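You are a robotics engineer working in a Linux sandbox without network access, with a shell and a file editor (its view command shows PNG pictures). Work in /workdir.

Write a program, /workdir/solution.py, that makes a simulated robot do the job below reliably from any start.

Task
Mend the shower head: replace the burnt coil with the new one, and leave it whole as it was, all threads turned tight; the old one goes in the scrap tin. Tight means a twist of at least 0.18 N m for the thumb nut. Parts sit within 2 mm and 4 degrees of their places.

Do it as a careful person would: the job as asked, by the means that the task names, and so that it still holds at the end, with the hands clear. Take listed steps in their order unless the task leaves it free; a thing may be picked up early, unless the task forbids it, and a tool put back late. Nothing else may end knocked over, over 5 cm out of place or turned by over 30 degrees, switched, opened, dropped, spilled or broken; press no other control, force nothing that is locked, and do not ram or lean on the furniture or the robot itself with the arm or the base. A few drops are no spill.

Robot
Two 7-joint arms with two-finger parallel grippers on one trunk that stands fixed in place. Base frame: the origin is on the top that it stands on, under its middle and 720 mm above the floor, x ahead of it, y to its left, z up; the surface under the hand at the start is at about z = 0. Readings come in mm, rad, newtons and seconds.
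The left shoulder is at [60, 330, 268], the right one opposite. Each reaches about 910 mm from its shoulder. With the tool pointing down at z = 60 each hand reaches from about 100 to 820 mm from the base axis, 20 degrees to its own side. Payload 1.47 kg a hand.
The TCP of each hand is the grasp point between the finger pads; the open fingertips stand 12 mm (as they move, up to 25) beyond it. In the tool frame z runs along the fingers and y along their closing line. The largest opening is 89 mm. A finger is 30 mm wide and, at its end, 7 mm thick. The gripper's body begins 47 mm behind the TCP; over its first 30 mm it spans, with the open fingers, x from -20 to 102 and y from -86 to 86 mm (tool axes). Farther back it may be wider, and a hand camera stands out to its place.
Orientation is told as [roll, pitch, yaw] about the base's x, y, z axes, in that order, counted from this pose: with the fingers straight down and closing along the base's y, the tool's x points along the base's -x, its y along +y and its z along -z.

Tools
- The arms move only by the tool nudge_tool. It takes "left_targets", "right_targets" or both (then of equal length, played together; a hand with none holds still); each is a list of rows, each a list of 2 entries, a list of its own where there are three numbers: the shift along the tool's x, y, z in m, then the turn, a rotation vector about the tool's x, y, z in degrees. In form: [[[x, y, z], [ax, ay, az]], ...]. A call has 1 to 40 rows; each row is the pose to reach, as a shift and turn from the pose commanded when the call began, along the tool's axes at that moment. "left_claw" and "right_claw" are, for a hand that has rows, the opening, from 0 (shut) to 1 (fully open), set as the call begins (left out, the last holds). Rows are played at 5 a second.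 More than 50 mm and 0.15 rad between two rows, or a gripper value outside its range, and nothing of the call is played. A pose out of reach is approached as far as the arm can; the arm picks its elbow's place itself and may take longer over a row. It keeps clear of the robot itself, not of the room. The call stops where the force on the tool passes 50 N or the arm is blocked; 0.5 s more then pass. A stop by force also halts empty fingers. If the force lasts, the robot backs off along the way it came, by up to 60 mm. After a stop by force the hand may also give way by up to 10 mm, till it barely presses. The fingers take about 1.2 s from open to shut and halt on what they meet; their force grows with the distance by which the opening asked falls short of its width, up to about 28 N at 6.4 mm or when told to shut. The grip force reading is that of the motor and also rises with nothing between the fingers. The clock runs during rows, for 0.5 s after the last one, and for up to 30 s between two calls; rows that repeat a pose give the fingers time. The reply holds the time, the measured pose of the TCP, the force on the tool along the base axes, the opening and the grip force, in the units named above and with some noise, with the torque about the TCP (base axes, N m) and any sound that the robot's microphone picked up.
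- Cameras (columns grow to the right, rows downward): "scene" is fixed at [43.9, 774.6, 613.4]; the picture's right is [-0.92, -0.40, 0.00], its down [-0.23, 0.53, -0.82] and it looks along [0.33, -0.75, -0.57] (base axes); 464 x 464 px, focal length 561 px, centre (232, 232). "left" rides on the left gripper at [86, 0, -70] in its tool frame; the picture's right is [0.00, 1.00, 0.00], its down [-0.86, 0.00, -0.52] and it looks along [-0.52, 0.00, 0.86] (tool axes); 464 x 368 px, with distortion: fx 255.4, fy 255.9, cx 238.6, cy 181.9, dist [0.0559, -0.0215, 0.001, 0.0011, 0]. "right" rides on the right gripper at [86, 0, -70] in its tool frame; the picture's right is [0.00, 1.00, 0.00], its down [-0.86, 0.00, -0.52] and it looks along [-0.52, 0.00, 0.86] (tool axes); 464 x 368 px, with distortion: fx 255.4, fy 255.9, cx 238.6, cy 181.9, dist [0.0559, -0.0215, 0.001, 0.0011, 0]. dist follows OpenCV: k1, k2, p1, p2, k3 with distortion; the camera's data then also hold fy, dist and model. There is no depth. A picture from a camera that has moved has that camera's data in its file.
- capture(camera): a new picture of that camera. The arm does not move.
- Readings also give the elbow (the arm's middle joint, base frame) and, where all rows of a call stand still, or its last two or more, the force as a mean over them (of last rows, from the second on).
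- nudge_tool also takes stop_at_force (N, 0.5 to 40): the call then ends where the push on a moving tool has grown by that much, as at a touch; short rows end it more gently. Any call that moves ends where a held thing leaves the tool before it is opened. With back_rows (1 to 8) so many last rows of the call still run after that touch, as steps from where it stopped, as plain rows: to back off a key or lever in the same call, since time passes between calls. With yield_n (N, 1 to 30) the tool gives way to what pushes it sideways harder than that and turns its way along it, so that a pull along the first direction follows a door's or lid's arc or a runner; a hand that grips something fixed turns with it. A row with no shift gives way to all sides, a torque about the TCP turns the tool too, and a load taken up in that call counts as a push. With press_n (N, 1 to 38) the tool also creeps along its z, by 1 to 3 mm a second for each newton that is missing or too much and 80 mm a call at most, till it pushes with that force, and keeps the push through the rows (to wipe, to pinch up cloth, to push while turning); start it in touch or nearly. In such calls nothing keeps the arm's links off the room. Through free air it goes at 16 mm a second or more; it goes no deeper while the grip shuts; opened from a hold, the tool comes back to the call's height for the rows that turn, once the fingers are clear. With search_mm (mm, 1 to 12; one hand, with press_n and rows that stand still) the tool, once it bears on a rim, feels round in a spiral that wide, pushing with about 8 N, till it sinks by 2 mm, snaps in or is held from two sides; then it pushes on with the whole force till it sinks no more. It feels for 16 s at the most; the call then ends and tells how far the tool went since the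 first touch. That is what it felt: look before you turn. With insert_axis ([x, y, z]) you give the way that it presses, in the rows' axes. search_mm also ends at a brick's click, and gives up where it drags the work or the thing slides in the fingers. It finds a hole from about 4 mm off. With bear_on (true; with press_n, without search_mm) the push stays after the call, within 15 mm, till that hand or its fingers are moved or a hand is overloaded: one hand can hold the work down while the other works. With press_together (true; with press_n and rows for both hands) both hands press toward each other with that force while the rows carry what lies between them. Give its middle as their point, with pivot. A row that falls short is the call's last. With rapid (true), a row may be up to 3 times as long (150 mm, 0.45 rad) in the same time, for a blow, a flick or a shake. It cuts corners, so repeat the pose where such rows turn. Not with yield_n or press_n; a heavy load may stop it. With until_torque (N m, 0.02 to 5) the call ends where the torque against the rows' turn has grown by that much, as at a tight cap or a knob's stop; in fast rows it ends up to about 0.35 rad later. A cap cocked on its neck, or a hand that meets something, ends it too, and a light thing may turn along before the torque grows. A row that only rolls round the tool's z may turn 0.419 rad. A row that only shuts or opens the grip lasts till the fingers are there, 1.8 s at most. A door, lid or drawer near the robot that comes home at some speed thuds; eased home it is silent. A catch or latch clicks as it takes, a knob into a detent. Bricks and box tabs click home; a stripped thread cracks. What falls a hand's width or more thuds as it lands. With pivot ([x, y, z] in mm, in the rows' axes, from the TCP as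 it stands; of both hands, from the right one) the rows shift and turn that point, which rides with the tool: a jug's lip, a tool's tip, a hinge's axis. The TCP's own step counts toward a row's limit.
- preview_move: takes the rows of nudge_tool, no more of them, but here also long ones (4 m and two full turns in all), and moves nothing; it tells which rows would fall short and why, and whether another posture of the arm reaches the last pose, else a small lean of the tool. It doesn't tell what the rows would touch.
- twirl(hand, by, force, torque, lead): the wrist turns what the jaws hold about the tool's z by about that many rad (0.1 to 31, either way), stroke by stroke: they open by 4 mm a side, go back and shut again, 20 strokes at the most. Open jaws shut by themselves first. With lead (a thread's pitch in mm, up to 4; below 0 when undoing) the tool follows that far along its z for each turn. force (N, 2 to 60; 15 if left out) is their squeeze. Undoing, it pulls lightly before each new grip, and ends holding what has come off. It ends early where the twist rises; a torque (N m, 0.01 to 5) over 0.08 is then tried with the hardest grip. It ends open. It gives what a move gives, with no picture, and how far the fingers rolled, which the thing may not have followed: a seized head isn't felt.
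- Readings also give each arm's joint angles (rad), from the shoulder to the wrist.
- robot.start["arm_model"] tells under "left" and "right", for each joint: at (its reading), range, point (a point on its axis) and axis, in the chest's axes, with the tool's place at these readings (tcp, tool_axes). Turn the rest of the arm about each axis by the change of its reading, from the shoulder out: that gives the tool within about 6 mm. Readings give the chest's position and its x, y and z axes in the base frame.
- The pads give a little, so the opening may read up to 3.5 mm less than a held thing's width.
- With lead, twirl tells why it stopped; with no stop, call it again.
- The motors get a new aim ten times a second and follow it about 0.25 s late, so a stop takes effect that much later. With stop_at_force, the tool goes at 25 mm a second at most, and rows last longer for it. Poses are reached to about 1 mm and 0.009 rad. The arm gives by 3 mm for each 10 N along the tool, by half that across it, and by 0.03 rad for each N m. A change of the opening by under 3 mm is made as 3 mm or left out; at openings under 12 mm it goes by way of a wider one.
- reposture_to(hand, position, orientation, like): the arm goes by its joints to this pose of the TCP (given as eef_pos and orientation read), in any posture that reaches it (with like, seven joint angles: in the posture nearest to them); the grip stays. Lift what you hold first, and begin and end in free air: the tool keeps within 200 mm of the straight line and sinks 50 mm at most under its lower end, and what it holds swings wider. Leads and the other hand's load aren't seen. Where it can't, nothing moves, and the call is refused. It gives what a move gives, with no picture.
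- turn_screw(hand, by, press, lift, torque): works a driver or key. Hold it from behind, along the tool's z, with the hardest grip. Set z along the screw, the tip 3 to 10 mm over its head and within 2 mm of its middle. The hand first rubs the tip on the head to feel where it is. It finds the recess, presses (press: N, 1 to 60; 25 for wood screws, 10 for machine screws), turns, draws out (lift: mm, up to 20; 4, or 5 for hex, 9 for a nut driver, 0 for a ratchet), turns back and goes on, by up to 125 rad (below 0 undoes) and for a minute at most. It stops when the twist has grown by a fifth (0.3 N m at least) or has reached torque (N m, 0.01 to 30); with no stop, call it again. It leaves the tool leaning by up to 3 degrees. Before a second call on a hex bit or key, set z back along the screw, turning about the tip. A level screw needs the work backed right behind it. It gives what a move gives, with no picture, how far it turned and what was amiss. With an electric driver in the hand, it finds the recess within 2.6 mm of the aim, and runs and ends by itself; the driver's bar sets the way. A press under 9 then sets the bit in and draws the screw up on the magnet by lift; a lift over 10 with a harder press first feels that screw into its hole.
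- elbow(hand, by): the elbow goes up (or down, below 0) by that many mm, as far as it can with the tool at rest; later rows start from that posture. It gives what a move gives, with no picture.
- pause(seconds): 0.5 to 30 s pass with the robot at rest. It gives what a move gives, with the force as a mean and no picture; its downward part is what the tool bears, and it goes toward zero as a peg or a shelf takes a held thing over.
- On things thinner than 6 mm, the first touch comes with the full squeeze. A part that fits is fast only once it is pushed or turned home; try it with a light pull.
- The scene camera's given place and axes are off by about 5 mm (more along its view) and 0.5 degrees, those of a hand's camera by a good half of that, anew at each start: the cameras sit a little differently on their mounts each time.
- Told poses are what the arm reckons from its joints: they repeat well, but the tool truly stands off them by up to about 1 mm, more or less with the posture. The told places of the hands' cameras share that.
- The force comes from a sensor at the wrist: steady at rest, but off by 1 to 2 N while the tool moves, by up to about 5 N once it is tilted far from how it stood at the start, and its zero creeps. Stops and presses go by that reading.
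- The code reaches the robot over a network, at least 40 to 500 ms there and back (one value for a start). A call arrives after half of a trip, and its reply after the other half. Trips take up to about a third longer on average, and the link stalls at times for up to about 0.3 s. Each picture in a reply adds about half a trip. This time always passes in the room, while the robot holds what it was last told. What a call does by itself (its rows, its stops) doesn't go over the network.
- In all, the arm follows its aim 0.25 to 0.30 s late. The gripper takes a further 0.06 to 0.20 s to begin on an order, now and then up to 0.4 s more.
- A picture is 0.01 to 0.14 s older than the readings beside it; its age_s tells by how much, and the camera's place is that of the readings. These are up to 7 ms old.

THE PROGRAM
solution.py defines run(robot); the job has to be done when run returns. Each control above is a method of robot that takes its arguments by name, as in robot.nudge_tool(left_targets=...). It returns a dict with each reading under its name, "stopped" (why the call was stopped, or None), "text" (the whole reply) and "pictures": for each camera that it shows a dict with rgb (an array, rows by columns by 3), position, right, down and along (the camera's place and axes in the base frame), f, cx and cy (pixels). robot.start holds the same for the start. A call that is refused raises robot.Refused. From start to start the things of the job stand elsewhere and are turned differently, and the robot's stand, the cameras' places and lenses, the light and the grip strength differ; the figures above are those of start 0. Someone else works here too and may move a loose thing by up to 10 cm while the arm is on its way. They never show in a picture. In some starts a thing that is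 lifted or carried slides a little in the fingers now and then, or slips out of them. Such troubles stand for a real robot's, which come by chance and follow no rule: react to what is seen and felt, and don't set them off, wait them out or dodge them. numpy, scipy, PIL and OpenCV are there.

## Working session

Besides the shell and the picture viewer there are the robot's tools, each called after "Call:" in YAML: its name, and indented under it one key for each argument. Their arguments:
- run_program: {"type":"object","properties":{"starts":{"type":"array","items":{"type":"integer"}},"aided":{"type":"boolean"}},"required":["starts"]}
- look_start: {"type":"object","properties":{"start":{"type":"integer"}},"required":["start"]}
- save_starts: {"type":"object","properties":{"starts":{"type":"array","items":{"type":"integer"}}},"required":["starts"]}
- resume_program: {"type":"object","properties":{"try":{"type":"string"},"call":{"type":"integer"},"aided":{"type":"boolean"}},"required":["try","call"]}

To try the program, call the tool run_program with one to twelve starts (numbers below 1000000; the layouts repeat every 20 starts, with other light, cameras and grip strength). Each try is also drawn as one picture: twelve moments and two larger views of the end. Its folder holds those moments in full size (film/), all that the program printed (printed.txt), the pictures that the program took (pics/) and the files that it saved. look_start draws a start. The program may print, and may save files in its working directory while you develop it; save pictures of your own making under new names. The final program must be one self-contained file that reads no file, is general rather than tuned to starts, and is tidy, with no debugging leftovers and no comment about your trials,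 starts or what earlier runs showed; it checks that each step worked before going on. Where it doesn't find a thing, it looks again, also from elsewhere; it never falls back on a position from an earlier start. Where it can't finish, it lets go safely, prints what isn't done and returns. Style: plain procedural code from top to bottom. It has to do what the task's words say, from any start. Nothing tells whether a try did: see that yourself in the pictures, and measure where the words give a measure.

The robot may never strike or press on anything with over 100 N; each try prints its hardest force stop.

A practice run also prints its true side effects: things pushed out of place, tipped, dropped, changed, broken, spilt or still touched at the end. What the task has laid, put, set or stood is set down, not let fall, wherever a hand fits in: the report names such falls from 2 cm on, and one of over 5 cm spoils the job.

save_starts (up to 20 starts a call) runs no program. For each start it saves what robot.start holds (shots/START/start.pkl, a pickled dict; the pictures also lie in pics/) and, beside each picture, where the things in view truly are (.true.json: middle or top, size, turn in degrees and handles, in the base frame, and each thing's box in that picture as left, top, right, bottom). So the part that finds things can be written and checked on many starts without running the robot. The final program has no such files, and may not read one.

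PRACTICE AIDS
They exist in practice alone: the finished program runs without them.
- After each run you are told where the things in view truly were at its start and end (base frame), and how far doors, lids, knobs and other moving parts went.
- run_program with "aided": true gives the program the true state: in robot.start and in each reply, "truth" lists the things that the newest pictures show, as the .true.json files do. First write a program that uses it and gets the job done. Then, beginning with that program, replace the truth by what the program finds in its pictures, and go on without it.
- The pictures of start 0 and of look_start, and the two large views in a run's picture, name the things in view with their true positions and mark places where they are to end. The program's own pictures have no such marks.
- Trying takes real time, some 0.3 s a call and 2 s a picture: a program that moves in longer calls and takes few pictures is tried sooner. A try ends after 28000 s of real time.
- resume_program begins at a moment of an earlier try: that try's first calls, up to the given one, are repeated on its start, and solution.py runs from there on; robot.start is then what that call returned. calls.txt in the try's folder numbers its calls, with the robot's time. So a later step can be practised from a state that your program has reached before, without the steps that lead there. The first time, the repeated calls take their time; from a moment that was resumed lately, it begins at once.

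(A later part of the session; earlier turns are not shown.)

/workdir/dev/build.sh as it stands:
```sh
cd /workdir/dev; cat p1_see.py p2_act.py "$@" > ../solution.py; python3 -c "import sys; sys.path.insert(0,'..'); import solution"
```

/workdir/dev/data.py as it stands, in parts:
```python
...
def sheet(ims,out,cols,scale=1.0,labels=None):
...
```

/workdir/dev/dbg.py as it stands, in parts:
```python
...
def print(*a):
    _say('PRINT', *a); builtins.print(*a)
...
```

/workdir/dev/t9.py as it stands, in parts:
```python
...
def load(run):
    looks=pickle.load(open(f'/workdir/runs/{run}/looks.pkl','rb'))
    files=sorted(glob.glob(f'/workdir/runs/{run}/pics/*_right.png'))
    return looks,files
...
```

```bash
cd /workdir/dev; bash build.sh dbg.py; cd ../runs; for s in 60 61 63 65; do echo "== $s"; grep -v preview 024_start$s/log.txt | sed -n '/INJECT/,$p' | cut -c1-200 | head -34; done
```

```text
== 60
141  362.6    INJECT burnt coil <[230.  258.7 162.5] h92.1 t0.6>
142  362.6    . nudge {'right_claw': np.float64(0.4370786516853932)} [231.7, 296.3, 202.0] F [0.2, 0.1, 0.2] op 38.8  ['heard: thud']
143  365.7  PRINT trying again: the burnt coil slipped out of the fingers (injected)
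143  365.7  > recover
145  368.3  > find burnt coil
158  386.0   fit_near [2] burnt coil [208.4 295.1  22.5] = <[206.  291.8  13. ] h40.7 t0.0>
158  386.0      truth burnt coil ([206.0, 292.0, 31.0], -140.0, 0) mid [206.  291.8  31. ] agr 0.53 True
158  386.0  > grasp burnt coil
162  389.8   follow burnt coil <[206.2 291.9  13. ] h40.4 t0.0> agr 0.55 d [ 0.2  0.1 -0. ] ([206.0, 292.0, 31.0], -140.0, 0)
164  392.7   follow burnt coil <[206.3 292.   13. ] h40.4 t0.0> agr 0.60 d [ 0.1  0.1 -0. ] ([206.0, 292.0, 31.0], -140.0, 0)
165  392.7   . nudge {'stop_at_force': 6} [206.4, 292.4, 59.2] F [0.4, 0.3, 1.2] op 53.2 touch 
165  395.8  PRINT trying again: stopped in row 9 (right hand): the force on the tool changed by as much as was asked; the commanded pose now lies on the row's line, as far along as the tool got
165  395.8  > recover
167  398.7  > grasp burnt coil
171  400.4   follow burnt coil <[205.9 292.3  13. ] h40.4 t0.0> agr 0.55 d [-0.2  0.5 -0. ] ([206.0, 292.0, 31.0], -140.0, 0)
173  403.3   follow burnt coil <[206.1 292.1  13. ] h40.6 t0.0> agr 0.59 d [ 0.3 -0.2 -0. ] ([206.0, 292.0, 31.0], -140.0, 0)
174  403.3   . nudge {'stop_at_force': 6} [206.3, 292.7, 59.6] F [0.0, 0.5, 0.6] op 52.1 touch 
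174  406.3  PRINT trying again: stopped in row 9 (right hand): the force on the tool changed by as much as was asked; the commanded pose now lies on the row's line, as far along as the tool got
174  406.3  > recover
176  409.2  > grasp burnt coil
180  411.1   follow burnt coil <[205.9 292.2  13. ] h40.1 t0.0> agr 0.55 d [-0.1  0.5 -0. ] ([206.0, 292.0, 31.0], -140.0, 0)
182  414.0   follow burnt coil <[206.3 292.2  13. ] h40.4 t0.0> agr 0.61 d [ 0.4 -0.1 -0. ] ([206.0, 292.0, 31.0], -140.0, 0)
183  414.0   . nudge {'stop_at_force': 6} [206.4, 292.8, 59.6] F [-0.4, -0.6, 1.5] op 52.4 touch 
183  416.9  PRINT trying again: stopped in row 8 (right hand): the force on the tool changed by as much as was asked; the commanded pose now lies on the row's line, as far along as the tool got
183  416.9  > recover
185  419.8  > grasp burnt coil
189  421.6   follow burnt coil <[206.1 292.5  13. ] h40.0 t0.0> agr 0.56 d [ 0.1  0.7 -0. ] ([206.0, 292.0, 31.0], -140.0, 0)
191  424.5   follow burnt coil <[206.2 292.1  13. ] h40.5 t0.0> agr 0.59 d [ 0.1 -0.4 -0. ] ([206.0, 292.0, 31.0], -140.0, 0)
192  424.5   . nudge {'stop_at_force': 6} [206.9, 292.7, 59.5] F [0.5, 0.0, 1.0] op 52.4 touch 
192  427.4  PRINT trying again: stopped in row 8 (right hand): the force on the tool changed by as much as was asked; the commanded pose now lies on the row's line, as far along as the tool got
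192  427.4  > recover
194  430.3  > grasp burnt coil
198  432.1   follow burnt coil <[206.1 292.2  13. ] h40.1 t0.0> agr 0.53 d [ 0.1  0.5 -0. ] ([206.0, 292.0, 31.0], -140.0, 0)
200  435.1   follow burnt coil <[206.7 291.9  13. ] h40.3 t0.0> agr 0.60 d [ 0.6 -0.4 -0. ] ([206.0, 292.0, 31.0], -140.0, 0)
== 61
231  533.0     INJECT spray plate <[284.1 -22.9 154. ] h0.1 t0.6>
233  536.2  PRINT trying again: the spray plate slipped out of the fingers (injected)
233  536.2  > recover
235  538.7  > find spray plate
247  555.3   fit_near [2] spray plate [264.4 -46.3  30. ] = <[259.3 -53.   50.6] h26.4 t176.6>
247  555.3      truth spray plate ([261.0, -49.0, 57.0], -87.0, 31) mid [259.6 -54.4  25.1] agr 0.39 True
254  563.0   fit_near [2] spray plate [39.  38.5 30. ] = <[25.1 54.3 29.2] h-90.9 t19.6>
254  563.0      truth spray plate ([261.0, -49.0, 57.0], -87.0, 31) mid [24.2 45.8 53.2] agr 0.20 False
271  573.8   fit_near [2] spray plate [ 34.7 196.   30. ] = <[ 24.3 172.1  29.1] h90.5 t20.7>
271  573.8      truth spray plate ([261.0, -49.0, 57.0], -87.0, 31) mid [ 25.3 181.   53. ] agr 0.15 True
277  581.7   see_on_stud spray plate = None
292  603.0   fit_near [2] spray plate [260.7 -50.   30. ] = <[253.6 -59.1  35.3] h45.1 t30.8>
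292  603.0      truth spray plate ([261.0, -49.0, 57.0], -87.0, 31) mid [261.4 -48.5  57.2] agr 0.69 True
292  603.0  > grasp spray plate
295  606.2   follow spray plate <[253.6 -58.4  35.2] h44.8 t30.9> agr 0.71 d [-0.1  0.7 -0.1] ([261.0, -49.0, 57.0], -87.0, 31)
297  609.5   follow spray plate <[253.4 -58.7  35.2] h44.5 t31.0> agr 0.66 d [-0.1 -0.2  0. ] ([261.0, -49.0, 57.0], -87.0, 31)
298  609.5   . nudge {'stop_at_force': 6} [270.7, -35.1, 87.6] F [1.1, -0.8, 0.2] op 58.8 touch 
298  612.7  PRINT trying again: stopped in row 8 (right hand): the force on the tool changed by as much as was asked; the commanded pose now lies on the row's line, as far along as the tool got
298  612.7  > recover
300  615.3  > grasp spray plate
303  616.9   follow spray plate <[253.5 -58.8  35.4] h45.4 t31.0> agr 0.70 d [-0.1  0.3  0.1] ([261.0, -49.0, 57.0], -87.0, 31)
305  620.1   follow spray plate <[253.2 -58.8  35.3] h45.7 t31.2> agr 0.67 d [-0.3 -0.1 -0.1] ([261.0, -49.0, 57.0], -87.0, 31)
306  620.1   . nudge {'stop_at_force': 6} [270.7, -34.8, 87.1] F [1.3, -0.6, 2.0] op 59.2 touch 
306  623.5  PRINT trying again: stopped in row 9 (right hand): the force on the tool changed by as much as was asked; the commanded pose now lies on the row's line, as far along as the tool got
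306  623.5  > recover
308  626.1  > grasp spray plate
311  627.8   follow spray plate <[253.5 -58.8  35.2] h45.3 t31.0> agr 0.69 d [-0.2  0.3 -0.1] ([261.0, -49.0, 57.0], -87.0, 31)
313  631.1   follow spray plate <[253.3 -58.9  35.1] h45.0 t31.3> agr 0.67 d [-0.2 -0.1 -0.1] ([261.0, -49.0, 57.0], -87.0, 31)
314  631.1   . nudge {'stop_at_force': 6} [270.9, -35.1, 87.1] F [1.1, -0.8, 1.1] op 59.2 touch 
314  634.3  PRINT trying again: stopped in row 9 (right hand): the force on the tool changed by as much as was asked; the commanded pose now lies on the row's line, as far along as the tool got
314  634.3  > recover
316  636.9  > grasp spray plate
319  638.5   follow spray plate <[253.2 -58.7  35.3] h45.8 t31.1> agr 0.70 d [-0.4  0.4  0. ] ([261.0, -49.0, 57.0], -87.0, 31)
321  641.7   follow spray plate <[253.2 -58.9  35.3] h46.2 t31.4> agr 0.66 d [-0.1 -0.2 -0. ] ([261.0, -49.0, 57.0], -87.0, 31)
== 63
 63  280.1    INJECT thumb nut <[329.7 -83.6 162.1] h22.2 t0.4>
 64  280.1    . nudge {'right_claw': np.float64(0.4)} [334.1, -80.2, 189.0] F [-0.1, 0.0, 0.1] op 35.7  ['heard: thud']
 65  283.5  PRINT trying again: the thumb nut slipped out of the fingers (injected)
 65  283.5  > recover
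 67  286.4  > find thumb nut
 79  303.1   fit_near [2] thumb nut [348.2 -70.9  19.3] = <[342.  -73.4  24.5] h37.2 t90.0>
 79  303.1      truth thumb nut ([348.0, -68.0, 24.0], 127.0, 90) mid [348.1 -68.7  24.5] agr 0.61 True
 79  303.1  > grasp thumb nut
 82  308.0   follow thumb nut <[341.5 -73.1  24.7] h36.7 t89.9> agr 0.70 d [-0.5  0.2  0.3] ([348.0, -68.0, 24.0], 127.0, 90)
 84  311.1   follow thumb nut <[341.5 -73.1  24.6] h36.5 t90.1> agr 0.63 d [-0.   0.1 -0.1] ([348.0, -68.0, 24.0], 127.0, 90)
 86  313.9   follow thumb nut <[341.5 -73.1  24.3] h36.2 t90.0> agr 0.45 d [-0.  -0.  -0.4] ([348.0, -68.0, 24.0], 127.0, 90)
 90  318.2   follow thumb nut <[341.4 -73.1  24.4] h36.0 t90.6> agr 0.47 d [-0.  -0.   0.2] ([348.0, -68.0, 24.0], 127.0, 90)
 90  318.2   inhand thumb nut mid [-4.  -0.4 15.7] d [ 0.1 -0.  -0.1] rot [-0.  -0.3  0. ] score 0.52 op 29.6 est [347.6 -68.5  24.5] ([348.0, -68.0, 24.0], 127.0, 90)
 91  320.5  > park
 91  320.5   > bring [175] 25
 96  326.9    inhand thumb nut mid [-4.  -0.4 15.6] d [-0.6 -0.1  0.5] rot [ 0.  -0.5 -0.5] score 0.74 op 29.6 est [319.6  -1.   48.9] ([319.0, 0.0, 49.0], -135.0, 90)
100  331.4   bring = <[325.1  -6.4  23.9] h134.3 t90.7>
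102  333.1    . nudge {'stop_at_force': 3} [322.2, -3.1, 40.5] F [0.1, -0.2, 0.6] op 29.6 touch 
102  335.5   lower_to <[325.1  -6.4  23.9] h134.3 t90.7> = 0.68
105  338.3   follow thumb nut <[325.6  -7.3  24.8] h134.7 t91.0> agr 0.67 d [ 0.4 -0.6  0.2] ([320.0, -1.0, 24.0], -134.0, 90)
105  338.3  > grasp thumb nut
108  341.3   follow thumb nut <[325.6  -7.4  24.4] h134.5 t92.0> agr 0.75 d [ 0.  -0.2 -0.4] ([320.0, -1.0, 24.0], -134.0, 90)
110  344.4   follow thumb nut <[325.9  -7.5  24.5] h134.4 t92.3> agr 0.66 d [ 0.3 -0.1  0.1] ([320.0, -1.0, 24.0], -134.0, 90)
112  347.2   follow thumb nut <[325.3  -7.2  24.6] h134.6 t89.9> agr 0.59 d [-0.6  0.3  0.2] ([320.0, -1.0, 24.0], -134.0, 90)
116  351.3   follow thumb nut <[325.2  -7.6  24.1] h135.3 t88.7> agr 0.63 d [-0.1 -0.4 -0.5] ([319.0, -2.0, 24.0], -134.0, 90)
116  351.3   inhand thumb nut mid [-3.7 -0.5 19.3] d [-0.1 -0.   0.1] rot [-0.   0.2 -0.1] score 0.67 op 29.2 est [319.7  -2.3  24.3] ([319.0, -2.0, 24.0], -134.0, 90)
117  353.2  > park
117  353.2   > bring [175] 25
119  353.2    inhand thumb nut mid [-3.8 -0.5 19.4] d [-0.4  0.   0.2] rot [ 0.  -0.5  0. ] score 0.72 op 29.2 est [320.1  -2.1  49.5] ([319.0, -1.0, 49.0], -134.0, 90)
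120  355.3   bring = <[325.1  -6.4  23.8] h134.3 t88.7>
122  356.9    . nudge {'stop_at_force': 3} [312.4, 7.1, 40.6] F [0.3, 0.0, 0.3] op 29.2 touch 
122  359.3   lower_to <[325.1  -6.4  23.8] h134.3 t88.7> = 0.53
125  362.1   follow thumb nut <[326.6  -6.7  24.2] h133.7 t92.5> agr 0.76 d [ 1.3 -0.  -0.1] ([320.0, -1.0, 24.0], -135.0, 90)
125  362.1  > grasp thumb nut
== 65
 65  260.1    INJECT thumb nut <[ 240.4 -148.   161.9] h154.2 t0.0>
 67  262.7  PRINT trying again: the thumb nut slipped out of the fingers (injected)
 67  262.7  > recover
 69  265.4  > find thumb nut
 83  282.7  PRINT trying again: the arm fell short
 83  282.7  > recover
 86  285.6  > find thumb nut
 98  298.4   fit_near [2] thumb nut [291.6 215.5  19.3] = <[273.  222.9  14.7] h0.8 t91.5>
 98  298.4      truth thumb nut ([263.0, -145.0, 130.0], -51.0, 90) mid [280.7 223.   14.5] agr 0.28 False
104  303.8   fit_near [2] thumb nut [253.7  31.8  19.3] = <[244.5  50.8  23.8] h-130.3 t91.4>
104  303.8      truth thumb nut ([263.0, -145.0, 130.0], -51.0, 90) mid [239.5  44.9  23.6] agr 0.21 True
110  309.7   fit_near [2] thumb nut [246.9 328.2  19.3] = <[239.6 346.4  15.7] h-90.5 t83.3>
110  309.7      truth thumb nut ([263.0, -145.0, 130.0], -51.0, 90) mid [239.6 338.7  16.6] agr 0.35 False
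116  316.4   see_on_stud thumb nut = None
146  337.5   fit_near [2] thumb nut [ 294.8 -114.5   19.3] = <[292.3 -97.   23.6] h-166.9 t87.2>
146  337.5      truth thumb nut ([263.0, -145.0, 130.0], -51.0, 90) mid [284.8 -98.7  24. ] agr 0.25 True
152  343.2   fit_near [2] thumb nut [280.5 223.   19.3] = <[260.6 205.7  13.6] h13.0 t88.9>
152  343.2      truth thumb nut ([263.0, -145.0, 130.0], -51.0, 90) mid [268.1 207.4  13.7] agr 0.32 False
158  349.0   see_on_stud thumb nut = None
173  365.2   fit_near [2] thumb nut [ 291.1 -107.    19.3] = <[281.1 -90.9  23.5] h177.1 t85.7>
173  365.2      truth thumb nut ([263.0, -145.0, 130.0], -51.0, 90) mid [273.4 -90.5  24.1] agr 0.33 True
209  374.5   see_on_stud thumb nut = None
209  374.5 PRINT Stopped: the thumb nut was not found. Not done: take the thumb nut off; take the spray plate off; take the heating chamber off; put the burnt coil in the tin; plug the new coil in; pu
```

```bash
cd /workdir/runs; for s in 66 67 72 78; do echo "== $s"; grep -v preview 024_start$s/log.txt | sed -n '/INJECT/,$p' | grep -E "INJECT|truth|fit_near|PRINT|see_on" | cut -c1-200 | head -30; done; echo == 76;  grep -v preview 024_start76/log.txt | sed -n '/INJECT/,$p' | grep -v "follow" | cut -c1-220 | tail -50
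```

```text
== 66
 83  290.6    INJECT spray plate <[243.2 -92.7 162.8] h-0.2 t0.0>
 85  293.8  PRINT trying again: the spray plate slipped out of the fingers (injected)
 99  310.3   fit_near [2] spray plate [258.2  30.7  30. ] = <[257.1  30.7  45.7] h54.7 t174.1>
 99  310.3      truth spray plate ([257.0, 29.0, 35.0], 139.0, 180) mid [258.3  28.4  20.3] agr 0.56 True
 99  310.3 PRINT Stopped: the spray plate stands on its head. Not done: take the spray plate off; take the heating chamber off; put the burnt coil in the tin; plug the new coil in; put the heating cha
== 67
121  319.6    INJECT heating chamber <[ 277.2 -212.1  160. ] h-0.3 t0.0>
123  322.7  PRINT trying again: the heating chamber slipped out of the fingers (injected)
137  340.6   fit_near [2] heating chamber [ 347.6 -230.8   31.5] = <[ 322.9 -235.3   35.5] h18.6 t89.9>
137  340.6      truth heating chamber ([347.0, -226.0, 36.0], -69.0, 90) mid [ 347.2 -226.1   35.6] agr 0.57 True
137  340.6 PRINT Stopped: the hand cannot get at the heating chamber. Not done: take the heating chamber off; put the burnt coil in the tin; plug the new coil in; put the heating chamber back; put the
== 72
204  503.2     INJECT heating chamber <[ 354.5 -237.6  132.6] h0.4 t0.0>
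206  506.8  PRINT trying again: the heating chamber slipped out of the fingers (injected)
222  530.5   fit_near [2] heating chamber [254.2 -42.3  31.5] = <[248.2 -78.7  30. ] h92.0 t88.9>
222  530.5      truth heating chamber ([487.0, -274.0, 26.0], -141.0, 180) mid [248.2 -52.7  30.4] agr 0.26 True
229  539.9   see_on_stud heating chamber = None
244  566.4   see_on_stud heating chamber = None
259  589.9   fit_near [2] heating chamber [ 264.6 -203.6   31.5] = <[ 226.4 -199.4   30.3] h-2.0 t90.0>
259  589.9      truth heating chamber None mid [ 252.4 -200.2   30.3] agr 0.31 True
265  597.9   see_on_stud heating chamber = None
265  597.9 PRINT Stopped: the heating chamber was not found. Not done: put the heating chamber back; put the spray plate back; screw the thumb nut tight.
== 78
136  363.8   INJECT burnt coil <[ 274.8 -159.7  121.5] h90.6 t0.0>
138  367.1  PRINT trying again: the burnt coil slipped out of the fingers (injected)
152  389.7   fit_near [2] burnt coil [ 352.4 -340.    21.6] = <[ 357.9 -359.9   18.3] h-178.6 t96.8>
152  389.7      truth burnt coil None mid [ 358.  -342.    16.2] agr 0.30 False
174  399.4   fit_near [2] burnt coil [ 127.5 -208.6   21.6] = <[ 144.6 -203.9   16.4] h-66.2 t82.9>
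174  399.4      truth burnt coil None mid [ 126.7 -203.9   18.6] agr 0.20 True
180  406.1   see_on_stud burnt coil = <[ 275.1 -159.6   74.8] h98.9 t0.0>
224  458.5     INJECT new coil <[262.4 -83.5 151.9] h99.9 t0.0>
226  461.3  PRINT trying again: the new coil slipped out of the fingers (injected)
240  484.1   fit_near [2] new coil [ 461.1 -336.3   21.6] = <[ 451.8 -324.1   14.9] h28.0 t82.5>
240  484.1      truth new coil ([262.0, -127.0, 78.0], -56.0, 96) mid [ 451.9 -341.9   17.2] agr 0.19 True
246  491.6   fit_near [2] new coil [315.3 188.8  21.6] = <[312.4 188.9  17. ] h60.8 t82.4>
246  491.6      truth new coil ([262.0, -127.0, 78.0], -56.0, 96) mid [328.  180.2  19.4] agr 0.29 True
252  498.2   fit_near [2] new coil [281.6 211.4  21.6] = <[279.  222.6  15.8] h126.0 t18.9>
252  498.2      truth new coil ([262.0, -127.0, 78.0], -56.0, 96) mid [277.2 228.2  32.9] agr 0.48 False
258  507.0   see_on_stud new coil = None
273  527.6   fit_near [2] new coil [337.9 215.   21.6] = <[329.5 224.3  26.1] h33.6 t81.2>
273  527.6      truth new coil ([262.0, -127.0, 78.0], -56.0, 96) mid [345.  215.6  28.9] agr 0.29 True
279  534.1   fit_near [2] new coil [319.1 185.   21.6] = <[311.1 188.3  21.8] h35.5 t81.5>
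279  534.1      truth new coil ([262.0, -127.0, 78.0], -56.0, 96) mid [326.6 179.6  24.4] agr 0.29 True
287  543.8   fit_near [2] new coil [ 326.1 -336.2   22.5] = <[ 323.4 -359.3   20. ] h-179.8 t99.3>
287  543.8      truth new coil ([262.0, -127.0, 78.0], -56.0, 96) mid [ 323.4 -341.5   17.1] agr 0.28 True
293  550.3   see_on_stud new coil = None
325  577.6   fit_near [2] new coil [319.1 185.   21.6] = <[314.9 197.7  26.2] h88.5 t81.1>
325  577.6      truth new coil ([262.0, -127.0, 78.0], -56.0, 96) mid [330.6 189.3  29. ] agr 0.29 True
331  584.0   fit_near [2] new coil [334.2 218.8  21.6] = <[332.7 230.1   0.7] h-139.2 t19.2>
331  584.0      truth new coil ([262.0, -127.0, 78.0], -56.0, 96) mid [329.7 235.1  17.7] agr 0.28 True
337  591.4   see_on_stud new coil = None
337  591.4 PRINT Stopped: the new coil was not found. Not done: plug the new coil in; put the heating chamber back; put the spray plate back; screw the thumb nut tight.
== 76
229  521.4  PRINT trying again: the heating chamber slipped out of the fingers (injected)
229  521.4  > recover
231  523.9  > find heating chamber
243  542.2   fit_near [2] heating chamber [389.1 -47.9  31.5] = <[366.7 -57.   35.7] h19.1 t89.3>
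243  542.2      truth heating chamber ([391.0, -49.0, 36.0], 108.0, 90) mid [391.5 -49.   36. ] agr 0.52 True
243  542.2  > grasp heating chamber
255  557.8   inhand heating chamber mid [13.1  0.1  3.1] d [-0.   0.   0.1] rot [ 0.  0. -0.] score 0.70 op 53.6 est [391.4 -49.2  35.7] ([391.0, -50.0, 36.0], 108.0, 90)
256  559.9  > park
256  559.9   > bring [13] 25
262  573.0    inhand heating chamber mid [13.1  0.1  3.1] d [-0.  -0.  -0.2] rot [ 0.  -0.2  0.1] score 0.67 op 53.6 est [356.2 167.8  61.4] ([356.0, 167.0, 62.0], -180.0, 89)
262  573.0   bring = <[355.9 141.7  36.2] h90.9 t90.1>
264  575.2    . nudge {'stop_at_force': 3} [356.1, 180.9, 38.4] F [-0.7, 0.4, 0.5] op 53.6 touch 
264  578.0   lower_to <[355.9 141.7  36.2] h90.9 t90.1> = -0.73
267  580.9  > grasp heating chamber
282  602.2   inhand heating chamber mid [-12.7   0.1   2.4] d [ 0.  0. -0.] rot [ 0. -0. -0.] score 0.58 op 53.2 est [355.5 168.3  36. ] ([356.0, 168.0, 36.0], -180.0, 90)
283  604.4  > park
283  604.4   > bring [13] 25
285  604.4    inhand heating chamber mid [-12.7   0.1   2.4] d [-0.1  0.   0.1] rot [ 0. -0.  0.] score 0.62 op 53.2 est [355.8 168.5  60.5] ([356.0, 168.0, 60.0], -180.0, 90)
289  609.6   bring = <[355.9 141.7  36. ] h91.6 t89.8>
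291  611.2    . nudge {'stop_at_force': 3} [355.7, 180.3, 38.1] F [-0.6, 0.6, 0.3] op 53.2 touch 
291  614.0   lower_to <[355.9 141.7  36. ] h91.6 t89.8> = -0.42
294  616.9  > grasp heating chamber
296  616.9   . nudge {'right_claw': 0.8202247191011236} [356.1, 216.2, 116.4] F [-0.3, 0.4, -0.6] op 73.2  ['right hand out of reach, approached as far as the arm can: row 4 (row 4: the arm is stretched; short by 3.0 mm 
304  629.6   inhand heating chamber mid [-11.4  -0.   11.8] d [ 0.  0. -0.] rot [ 0. -0. -0.] score 0.67 op 53.2 est [355.8 168.1  36. ] ([356.0, 167.0, 36.0], 180.0, 90)
305  631.7  > park
305  631.7   > bring [13] 25
310  638.3    inhand heating chamber mid [-11.4  -0.   11.8] d [-0.1  0.2  0.1] rot [-0.   0.  -0.4] score 0.69 op 53.2 est [355.  168.4  58.3] ([356.0, 168.0, 58.0], 121.0, 1)
314  643.2   bring = <[355.9 167.7   9. ] h56.2 t0.0>
315  643.2    . nudge {'stop_at_force': 4} [352.9, 164.6, 72.4] F [-0.9, 0.6, -0.6] op 53.2 stopped in row 4 (right hand): the arm was blocked (forearm on something outside); the com ['the right forearm leant on somethin
315  644.7   lower_to <[355.9 167.7   9. ] h56.2 t0.0> = 22.18
316  644.7    . nudge {'stop_at_force': 4} [352.9, 166.1, 73.4] F [-0.9, 0.6, -0.6] op 53.2 stopped in row 3 (right hand): the arm was blocked (forearm on something outside); the com ['the right forearm leant on somethin
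316  646.0   lower_to <[355.9 167.7   9. ] h56.2 t0.0> = 23.22
316  646.0  PRINT trying again: something is in the way under the heating chamber
316  646.0  > recover
317  646.0   . nudge {} [352.5, 165.8, 133.5] F [-0.9, 0.6, -0.8] op 53.2  ['the right forearm leant on something, up to 6 N', 'hardest press of base, trunk or arm so far: 36 N']
318  648.4   inhand heating chamber mid [-11.4  -0.   11.8] d [-0.4  0.1  0.4] rot [ 0.   0.2 -0.2] score 0.72 op 53.2 est [356.3 171.1 118.1] ([357.0, 171.0, 118.0], 121.0, 1)
318  648.4   > park
318  648.4    > bring [3] 25
320  648.4     . nudge {} [354.8, 100.3, 140.2] F [-0.6, 0.9, -1.0] op 53.2 stopped in row 4 (right hand): the arm was blocked; the commanded pose is now the measured ['the right forearm leant on something, up to 54 N', 
320  650.9  PRINT trying again: stopped in row 4 (right hand): the arm was blocked; the commanded pose is now the measured one
320  650.9  > recover
321  650.9   inhand heating chamber mid [-11.4  -0.   11.8] d [-0.3  0.1  0.3] rot [ 0.   0.3 -0.2] score 0.70 op 53.2 est [357.7 105.8 125.4] ([358.0, 106.0, 126.0], 127.0, 2)
321  650.9   > park
321  650.9    > bring [3] 25
321  650.9 PRINT Stopped: the hand cannot bring the heating chamber to its place. Not done: take the heating chamber off; put the burnt coil in the tin; plug the new coil in; put the heating chamber back; put the spray p
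321  650.9 > recover
322  650.9  inhand heating chamber mid [-11.4  -0.   11.8] d [-0.3  0.1  0.3] rot [ 0.   0.3 -0.2] score 0.70 op 53.2 est [357.4 105.8 125.5] ([358.0, 105.0, 126.0], 127.0, 2)
322  650.9  > park
322  650.9   > bring [3] 25
322  650.9 PRINT The hand could not be cleared: the hand cannot bring the heating chamber to its place.
```

```bash
cd /workdir/dev; python3 - <<'EOF'
from data import *
ims=[];L=[]
for s in (60,61,63,65,66,67,72,76,78):
    im=cv2.imread(f'/workdir/runs/024_start{s}/film.png')[...,::-1]
    ims.append(im[600:1000,120:520]); L.append(s)
sheet(ims,'o.png',3,1.0,L)
EOF
```

```text
(no output)
```

View /workdir/dev/o.png

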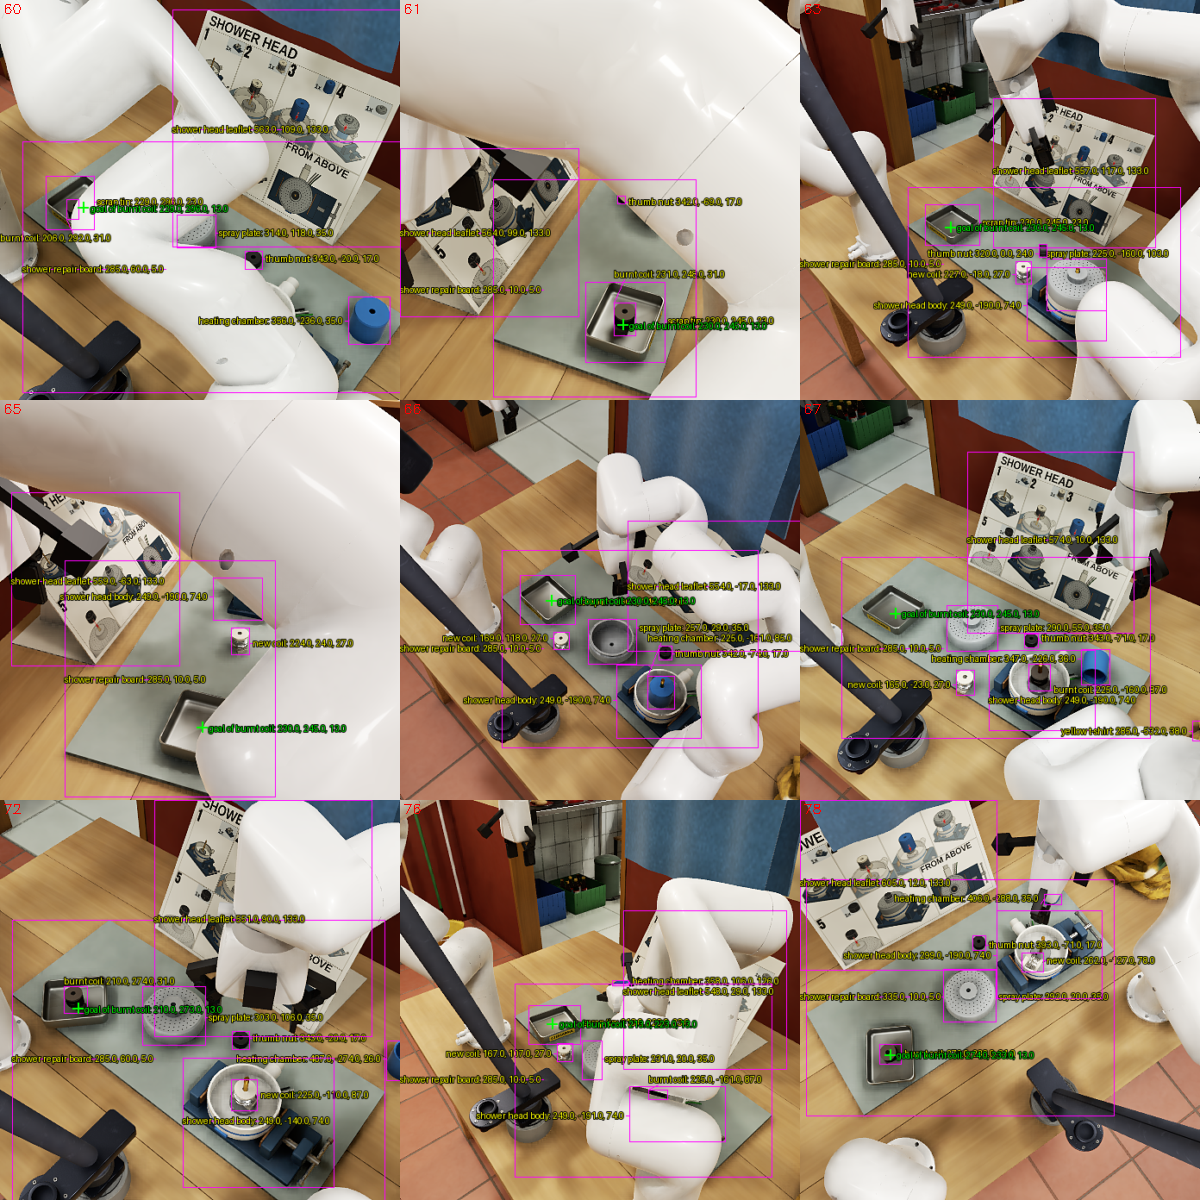

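```bash
cd /workdir/runs; awk '$1>=243' 024_start76/joints.txt | awk 'NR%2==1' | head -40; echo; awk '$1>=60 && $1<=100' 022_start42/joints.txt | awk 'NR%2==1'; grep -h "truth thumb" 024_start68/log.txt | cut -c1-160; grep "follow thumb" 024_start68/log.txt | tail -3 | cut -c1-170; grep -h "leant" 02[1-4]_*/log.txt | cut -c1-60,130-330 | head; python3 -c "
import pickle
s=pickle.load(open('/workdir/shots/0/start.pkl','rb')); print(s['arm_model']['right'])"
```

```text
  245   404   -46   123     0     0    18    81     5   -41   131     5    45  -162
  249   404   -46    40     1     0    18    76    19   -36   133    21    34  -174
  252   404   -46    40     1     1    18    76    19   -36   133    21    34  -175
  254   404   -45    39     0     1    17    76    19   -36   133    21    34  -173
  258   403   -46   161     0     1    17    80     1   -40   128     1    52  -159
  260   356   182   160     0     1    89   105    44   -62    89    40    72   127
  263   356   180    48     0     0    90   102    52   -55    95    49    60   122
  265   356   181    38     1     1    90   102    53   -54    94    49    60   122
  270   355   180   121     0     1    90   104    46   -59    92    42    67   125
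  272   356   183   122     0     0   -90    83    33   -29    94    18    58   -41
  276   356   182    37     0    -1   -90    81    41   -25    96    20    49   -43
  279   356   180    38     0    -1   -90    81    40   -25    96    20    49   -43
  281   355   181    38    -0    -0   -90    81    40   -24    97    21    48   -43
  286   356   181    64     0    -0   -90    82    38   -27    97    20    51   -43
  288   356   181    63    -0    -1   -90    82    38   -26    96    20    52   -43
  290   355   180    48    -0    -0   -90    82    39   -26    97    21    49   -43
  292   356   180    38     0    -0   -90    81    40   -25    97    21    48   -43
  296   356   216   116     0   -24   -90    72    68   -24    31    10   104   -31
  300   355   182    42    -0   -25   -90    79    60   -27    60    11    86   -33
  303   356   183    42    -0   -25   -90    79    60   -27    60    11    86   -33
  307   355   183    87    -1   -25   -90    78    57   -27    57    10    91   -33
  309   352   163    74     1    65  -125    43    45    22   136    12   -67   -17
  312   352   164    76     1    65  -125    43    45    23   136    12   -66   -17
  314   352   163    75     1    65  -125    43    45    22   136    12   -67   -17
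  316   353   166    73     1    66  -125    43    46    22   135    12   -68   -17
  320   355   100   140     1    67  -119    31    28    23   152    -4   -64   -12

   60   251    43   118    -0   -25   -45    22    14    54   125   -36    66   -38
   64   276    18    40     1   -25   -45    23    22    46   131   -50    56   -30
   67   277    18    40     0   -25   -44    23    22    46   131   -49    56   -31
   69   277    19    41     0   -25   -45    23    22    46   130   -49    57   -31
   72   276    18    66     0   -25   -45    21    18    49   131   -44    58   -34
   75   309    35    92    -1    65  -154   -19    51    83   160  -140    87   132
   78   310    36    68    -2    64  -155   -14    52    76   158  -143    88   135
   80   310    35    51    -1    65  -155   -10    53    71   158  -146    91   138
   82   310    35    43    -1    65  -154    -8    53    69   157  -147    91   138
   85   324    41   134    -0     0  -127   -24    60    95   123   -62    78    44
   89   324    42    49    -0     0  -127   -20    63    83   126   -71    69    47
   92   323    42    49    -0    -0  -126   -19    63    83   125   -71    69    47
   95   323    42    74    -0    -0  -126   -21    62    86   125   -68    72    46
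   98   347   -66    73     0    -0   -90   -44    68    93   138   -72    76     3
 83  311.9      truth thumb nut ([344.0, -23.0, 17.0], 34.0, 0) mid [343.7 -23.7  16.7] agr 0.73 True
318  635.5      truth thumb nut ([343.0, -20.0, 17.0], 37.0, 0) mid [343.2 -20.6  16.7] agr 0.72 True
323  642.4   follow thumb nut <[343.2 -20.5   9. ] h-138.4 t0.0> agr 0.70 d [ 0.2 -0.1  0. ] ([343.0, -20.0, 17.0], 37.0, 0)
325  645.6   follow thumb nut <[343.3 -20.5   9. ] h-138.4 t0.0> agr 0.57 d [ 0.1  0.  -0. ] ([343.0, -20.0, 17.0], 37.0, 0)
327  647.8   follow thumb nut <[343.8 -20.5   9. ] h-138.4 t0.0> agr 0.58 d [ 0.4  0.  -0. ] ([344.0, -20.0, 17.0], 37.0, 0)
315  643.2    . nudge {'stop_at_force': 4} [352.9, 164.6, 72m was blocked (forearm on something outside); the com ['the right forearm leant on something, up to 39 N', 'hardest press of base, trunk or arm so far: 33 N']
316  644.7    . nudge {'stop_at_force': 4} [352.9, 166.1, 73m was blocked (forearm on something outside); the com ['the right forearm leant on something, up to 45 N', 'hardest press of base, trunk or arm so far: 36 N']
317  646.0   . nudge {} [352.5, 165.8, 133.5] F [-0.9, 0.6, ardest press of base, trunk or arm so far: 36 N']
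320  648.4     . nudge {} [354.8, 100.3, 140.2] F [-0.6, 0.9he commanded pose is now the measured ['the right forearm leant on something, up to 54 N', 'hardest press of base, trunk or arm so far: 36 N']
{'at': [0.96307, -0.28746, -0.28676, 1.74673, -0.08046, 1.67203, -2.46196], 'range': [[-3.05433, 3.05433], [-2.02458, 2.05949], [-3.05433, 3.05433], [-0.05236, 3.15905], [-3.05433, 3.05433], [-1.65806, 3.10669], [-3.05433, 3.05433]], 'point': [[60.0, -330.0, 0.0], [60.0, -330.0, 0.0], [12.6, -398.2, 281.0], [52.3, -367.0, 295.3], [315.4, -162.7, 406.4], [315.4, -162.7, 406.4], [374.4, -115.0, 309.3]], 'axis': [[0.0, 0.0, 1.0], [-0.8209, 0.5711, 0.0], [-0.1619, -0.2328, 0.959], [-0.6325, 0.7704, 0.0802], [0.7741, 0.6251, 0.1], [-0.6283, 0.778, 0.0003], [-0.001, -0.0004, -1.0]], 'slides': [False, False, False, False, False, False, False], 'tcp': [374.3, -115.0, 159.5], 'tool_axes': [[-1.0, 0.0003, 0.001], [0.0003, 1.0, -0.0004], [-0.001, -0.0004, -1.0]]}
```

```bash
cd /workdir/dev; cat > fk.py <<'EOF'
import pickle, numpy as np
from scipy.spatial.transform import Rotation as R
np.set_printoptions(precision=0,suppress=True,linewidth=170)
m=pickle.load(open('/workdir/shots/0/start.pkl','rb'))['arm_model']['right']
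def fk(q):
    P=np.array(m['point']+[m['tcp']],float); A=np.array(m['axis'],float)
    for i in range(7):
        r=R.from_rotvec(A[i]*(np.radians(q[i])-m['at'][i]))
        P[i+1:]=r.apply(P[i+1:]-P[i])+P[i]
        if i<6: A[i+1:]=r.apply(A[i+1:])
    return P+[0,0,268]
if __name__=='__main__':
    for q in [(43,46,22,135,12,-68,-17),(31,28,23,152,-4,-64,-12),(-8,53,69,157,-147,91,138),(-44,68,93,138,-72,76,3)]:
        print(q); print(fk(q)[[3,4,6,7]])
    import glob
    for f in sorted(glob.glob('/workdir/runs/02[124]_*/joints.txt')):
        J=np.loadtxt(f); J=J[J[:,5]>50]
        if len(J):
            j=J[J[:,3].argmin()]; print(f[14:26],j[1:7],j[7:],*fk(j[7:])[[3,4,6]])
EOF
python3 fk.py
```

```text
(43, 46, 22, 135, 12, -68, -17)
[[ 225. -149.  437.]
 [ 191.  -29.  108.]
 [ 280.   52.  137.]
 [ 362.  162.   78.]]
(31, 28, 23, 152, -4, -64, -12)
[[ 204. -220.  504.]
 [ 211. -111.  170.]
 [ 283.  -16.  201.]
 [ 351.  103.  143.]]
(-8, 53, 69, 157, -147, 91, 138)
[[ 310. -316.  429.]
 [ 155. -100.  199.]
 [ 190.  -26.  107.]
 [ 311.   36.   45.]]
(-44, 68, 93, 138, -72, 76, 3)
[[ 291. -480.  380.]
 [ 351. -140.  318.]
 [ 347.  -64.  221.]
 [ 345.  -65.   71.]]
021_start10/ [ 337.   -3.   45.    4.   65. -155.] [ -20.   62.   70.  160. -153.   96.  129.] [ 328. -375.  390.] [ 173. -129.  194.] [214. -51. 107.]
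021_start2/j [ 313.   35.   44.   -1.   64. -155.] [  -8.   51.   70.  156. -143.   88.  139.] [ 304. -314.  439.] [159. -95. 206.] [193. -23. 111.]
022_start42/ [ 310.   35.   43.   -1.   65. -154.] [  -8.   53.   69.  157. -147.   91.  138.] [ 310. -316.  429.] [ 155. -100.  199.] [190. -26. 107.]
022_start50/ [ 362.  -15.   43.   -0.   64. -156.] [ -25.   51.   69.  160. -155.   82.  135.] [ 298. -387.  438.] [ 204. -147.  199.] [239. -72. 108.]
024_start76/ [ 350.  202.   52.    1.   65. -155.] [102.  58. -21. 108.  76. -43. -12.] [ 21. -58. 382.] [114. 111.  88.] [229. 146. 114.]
```

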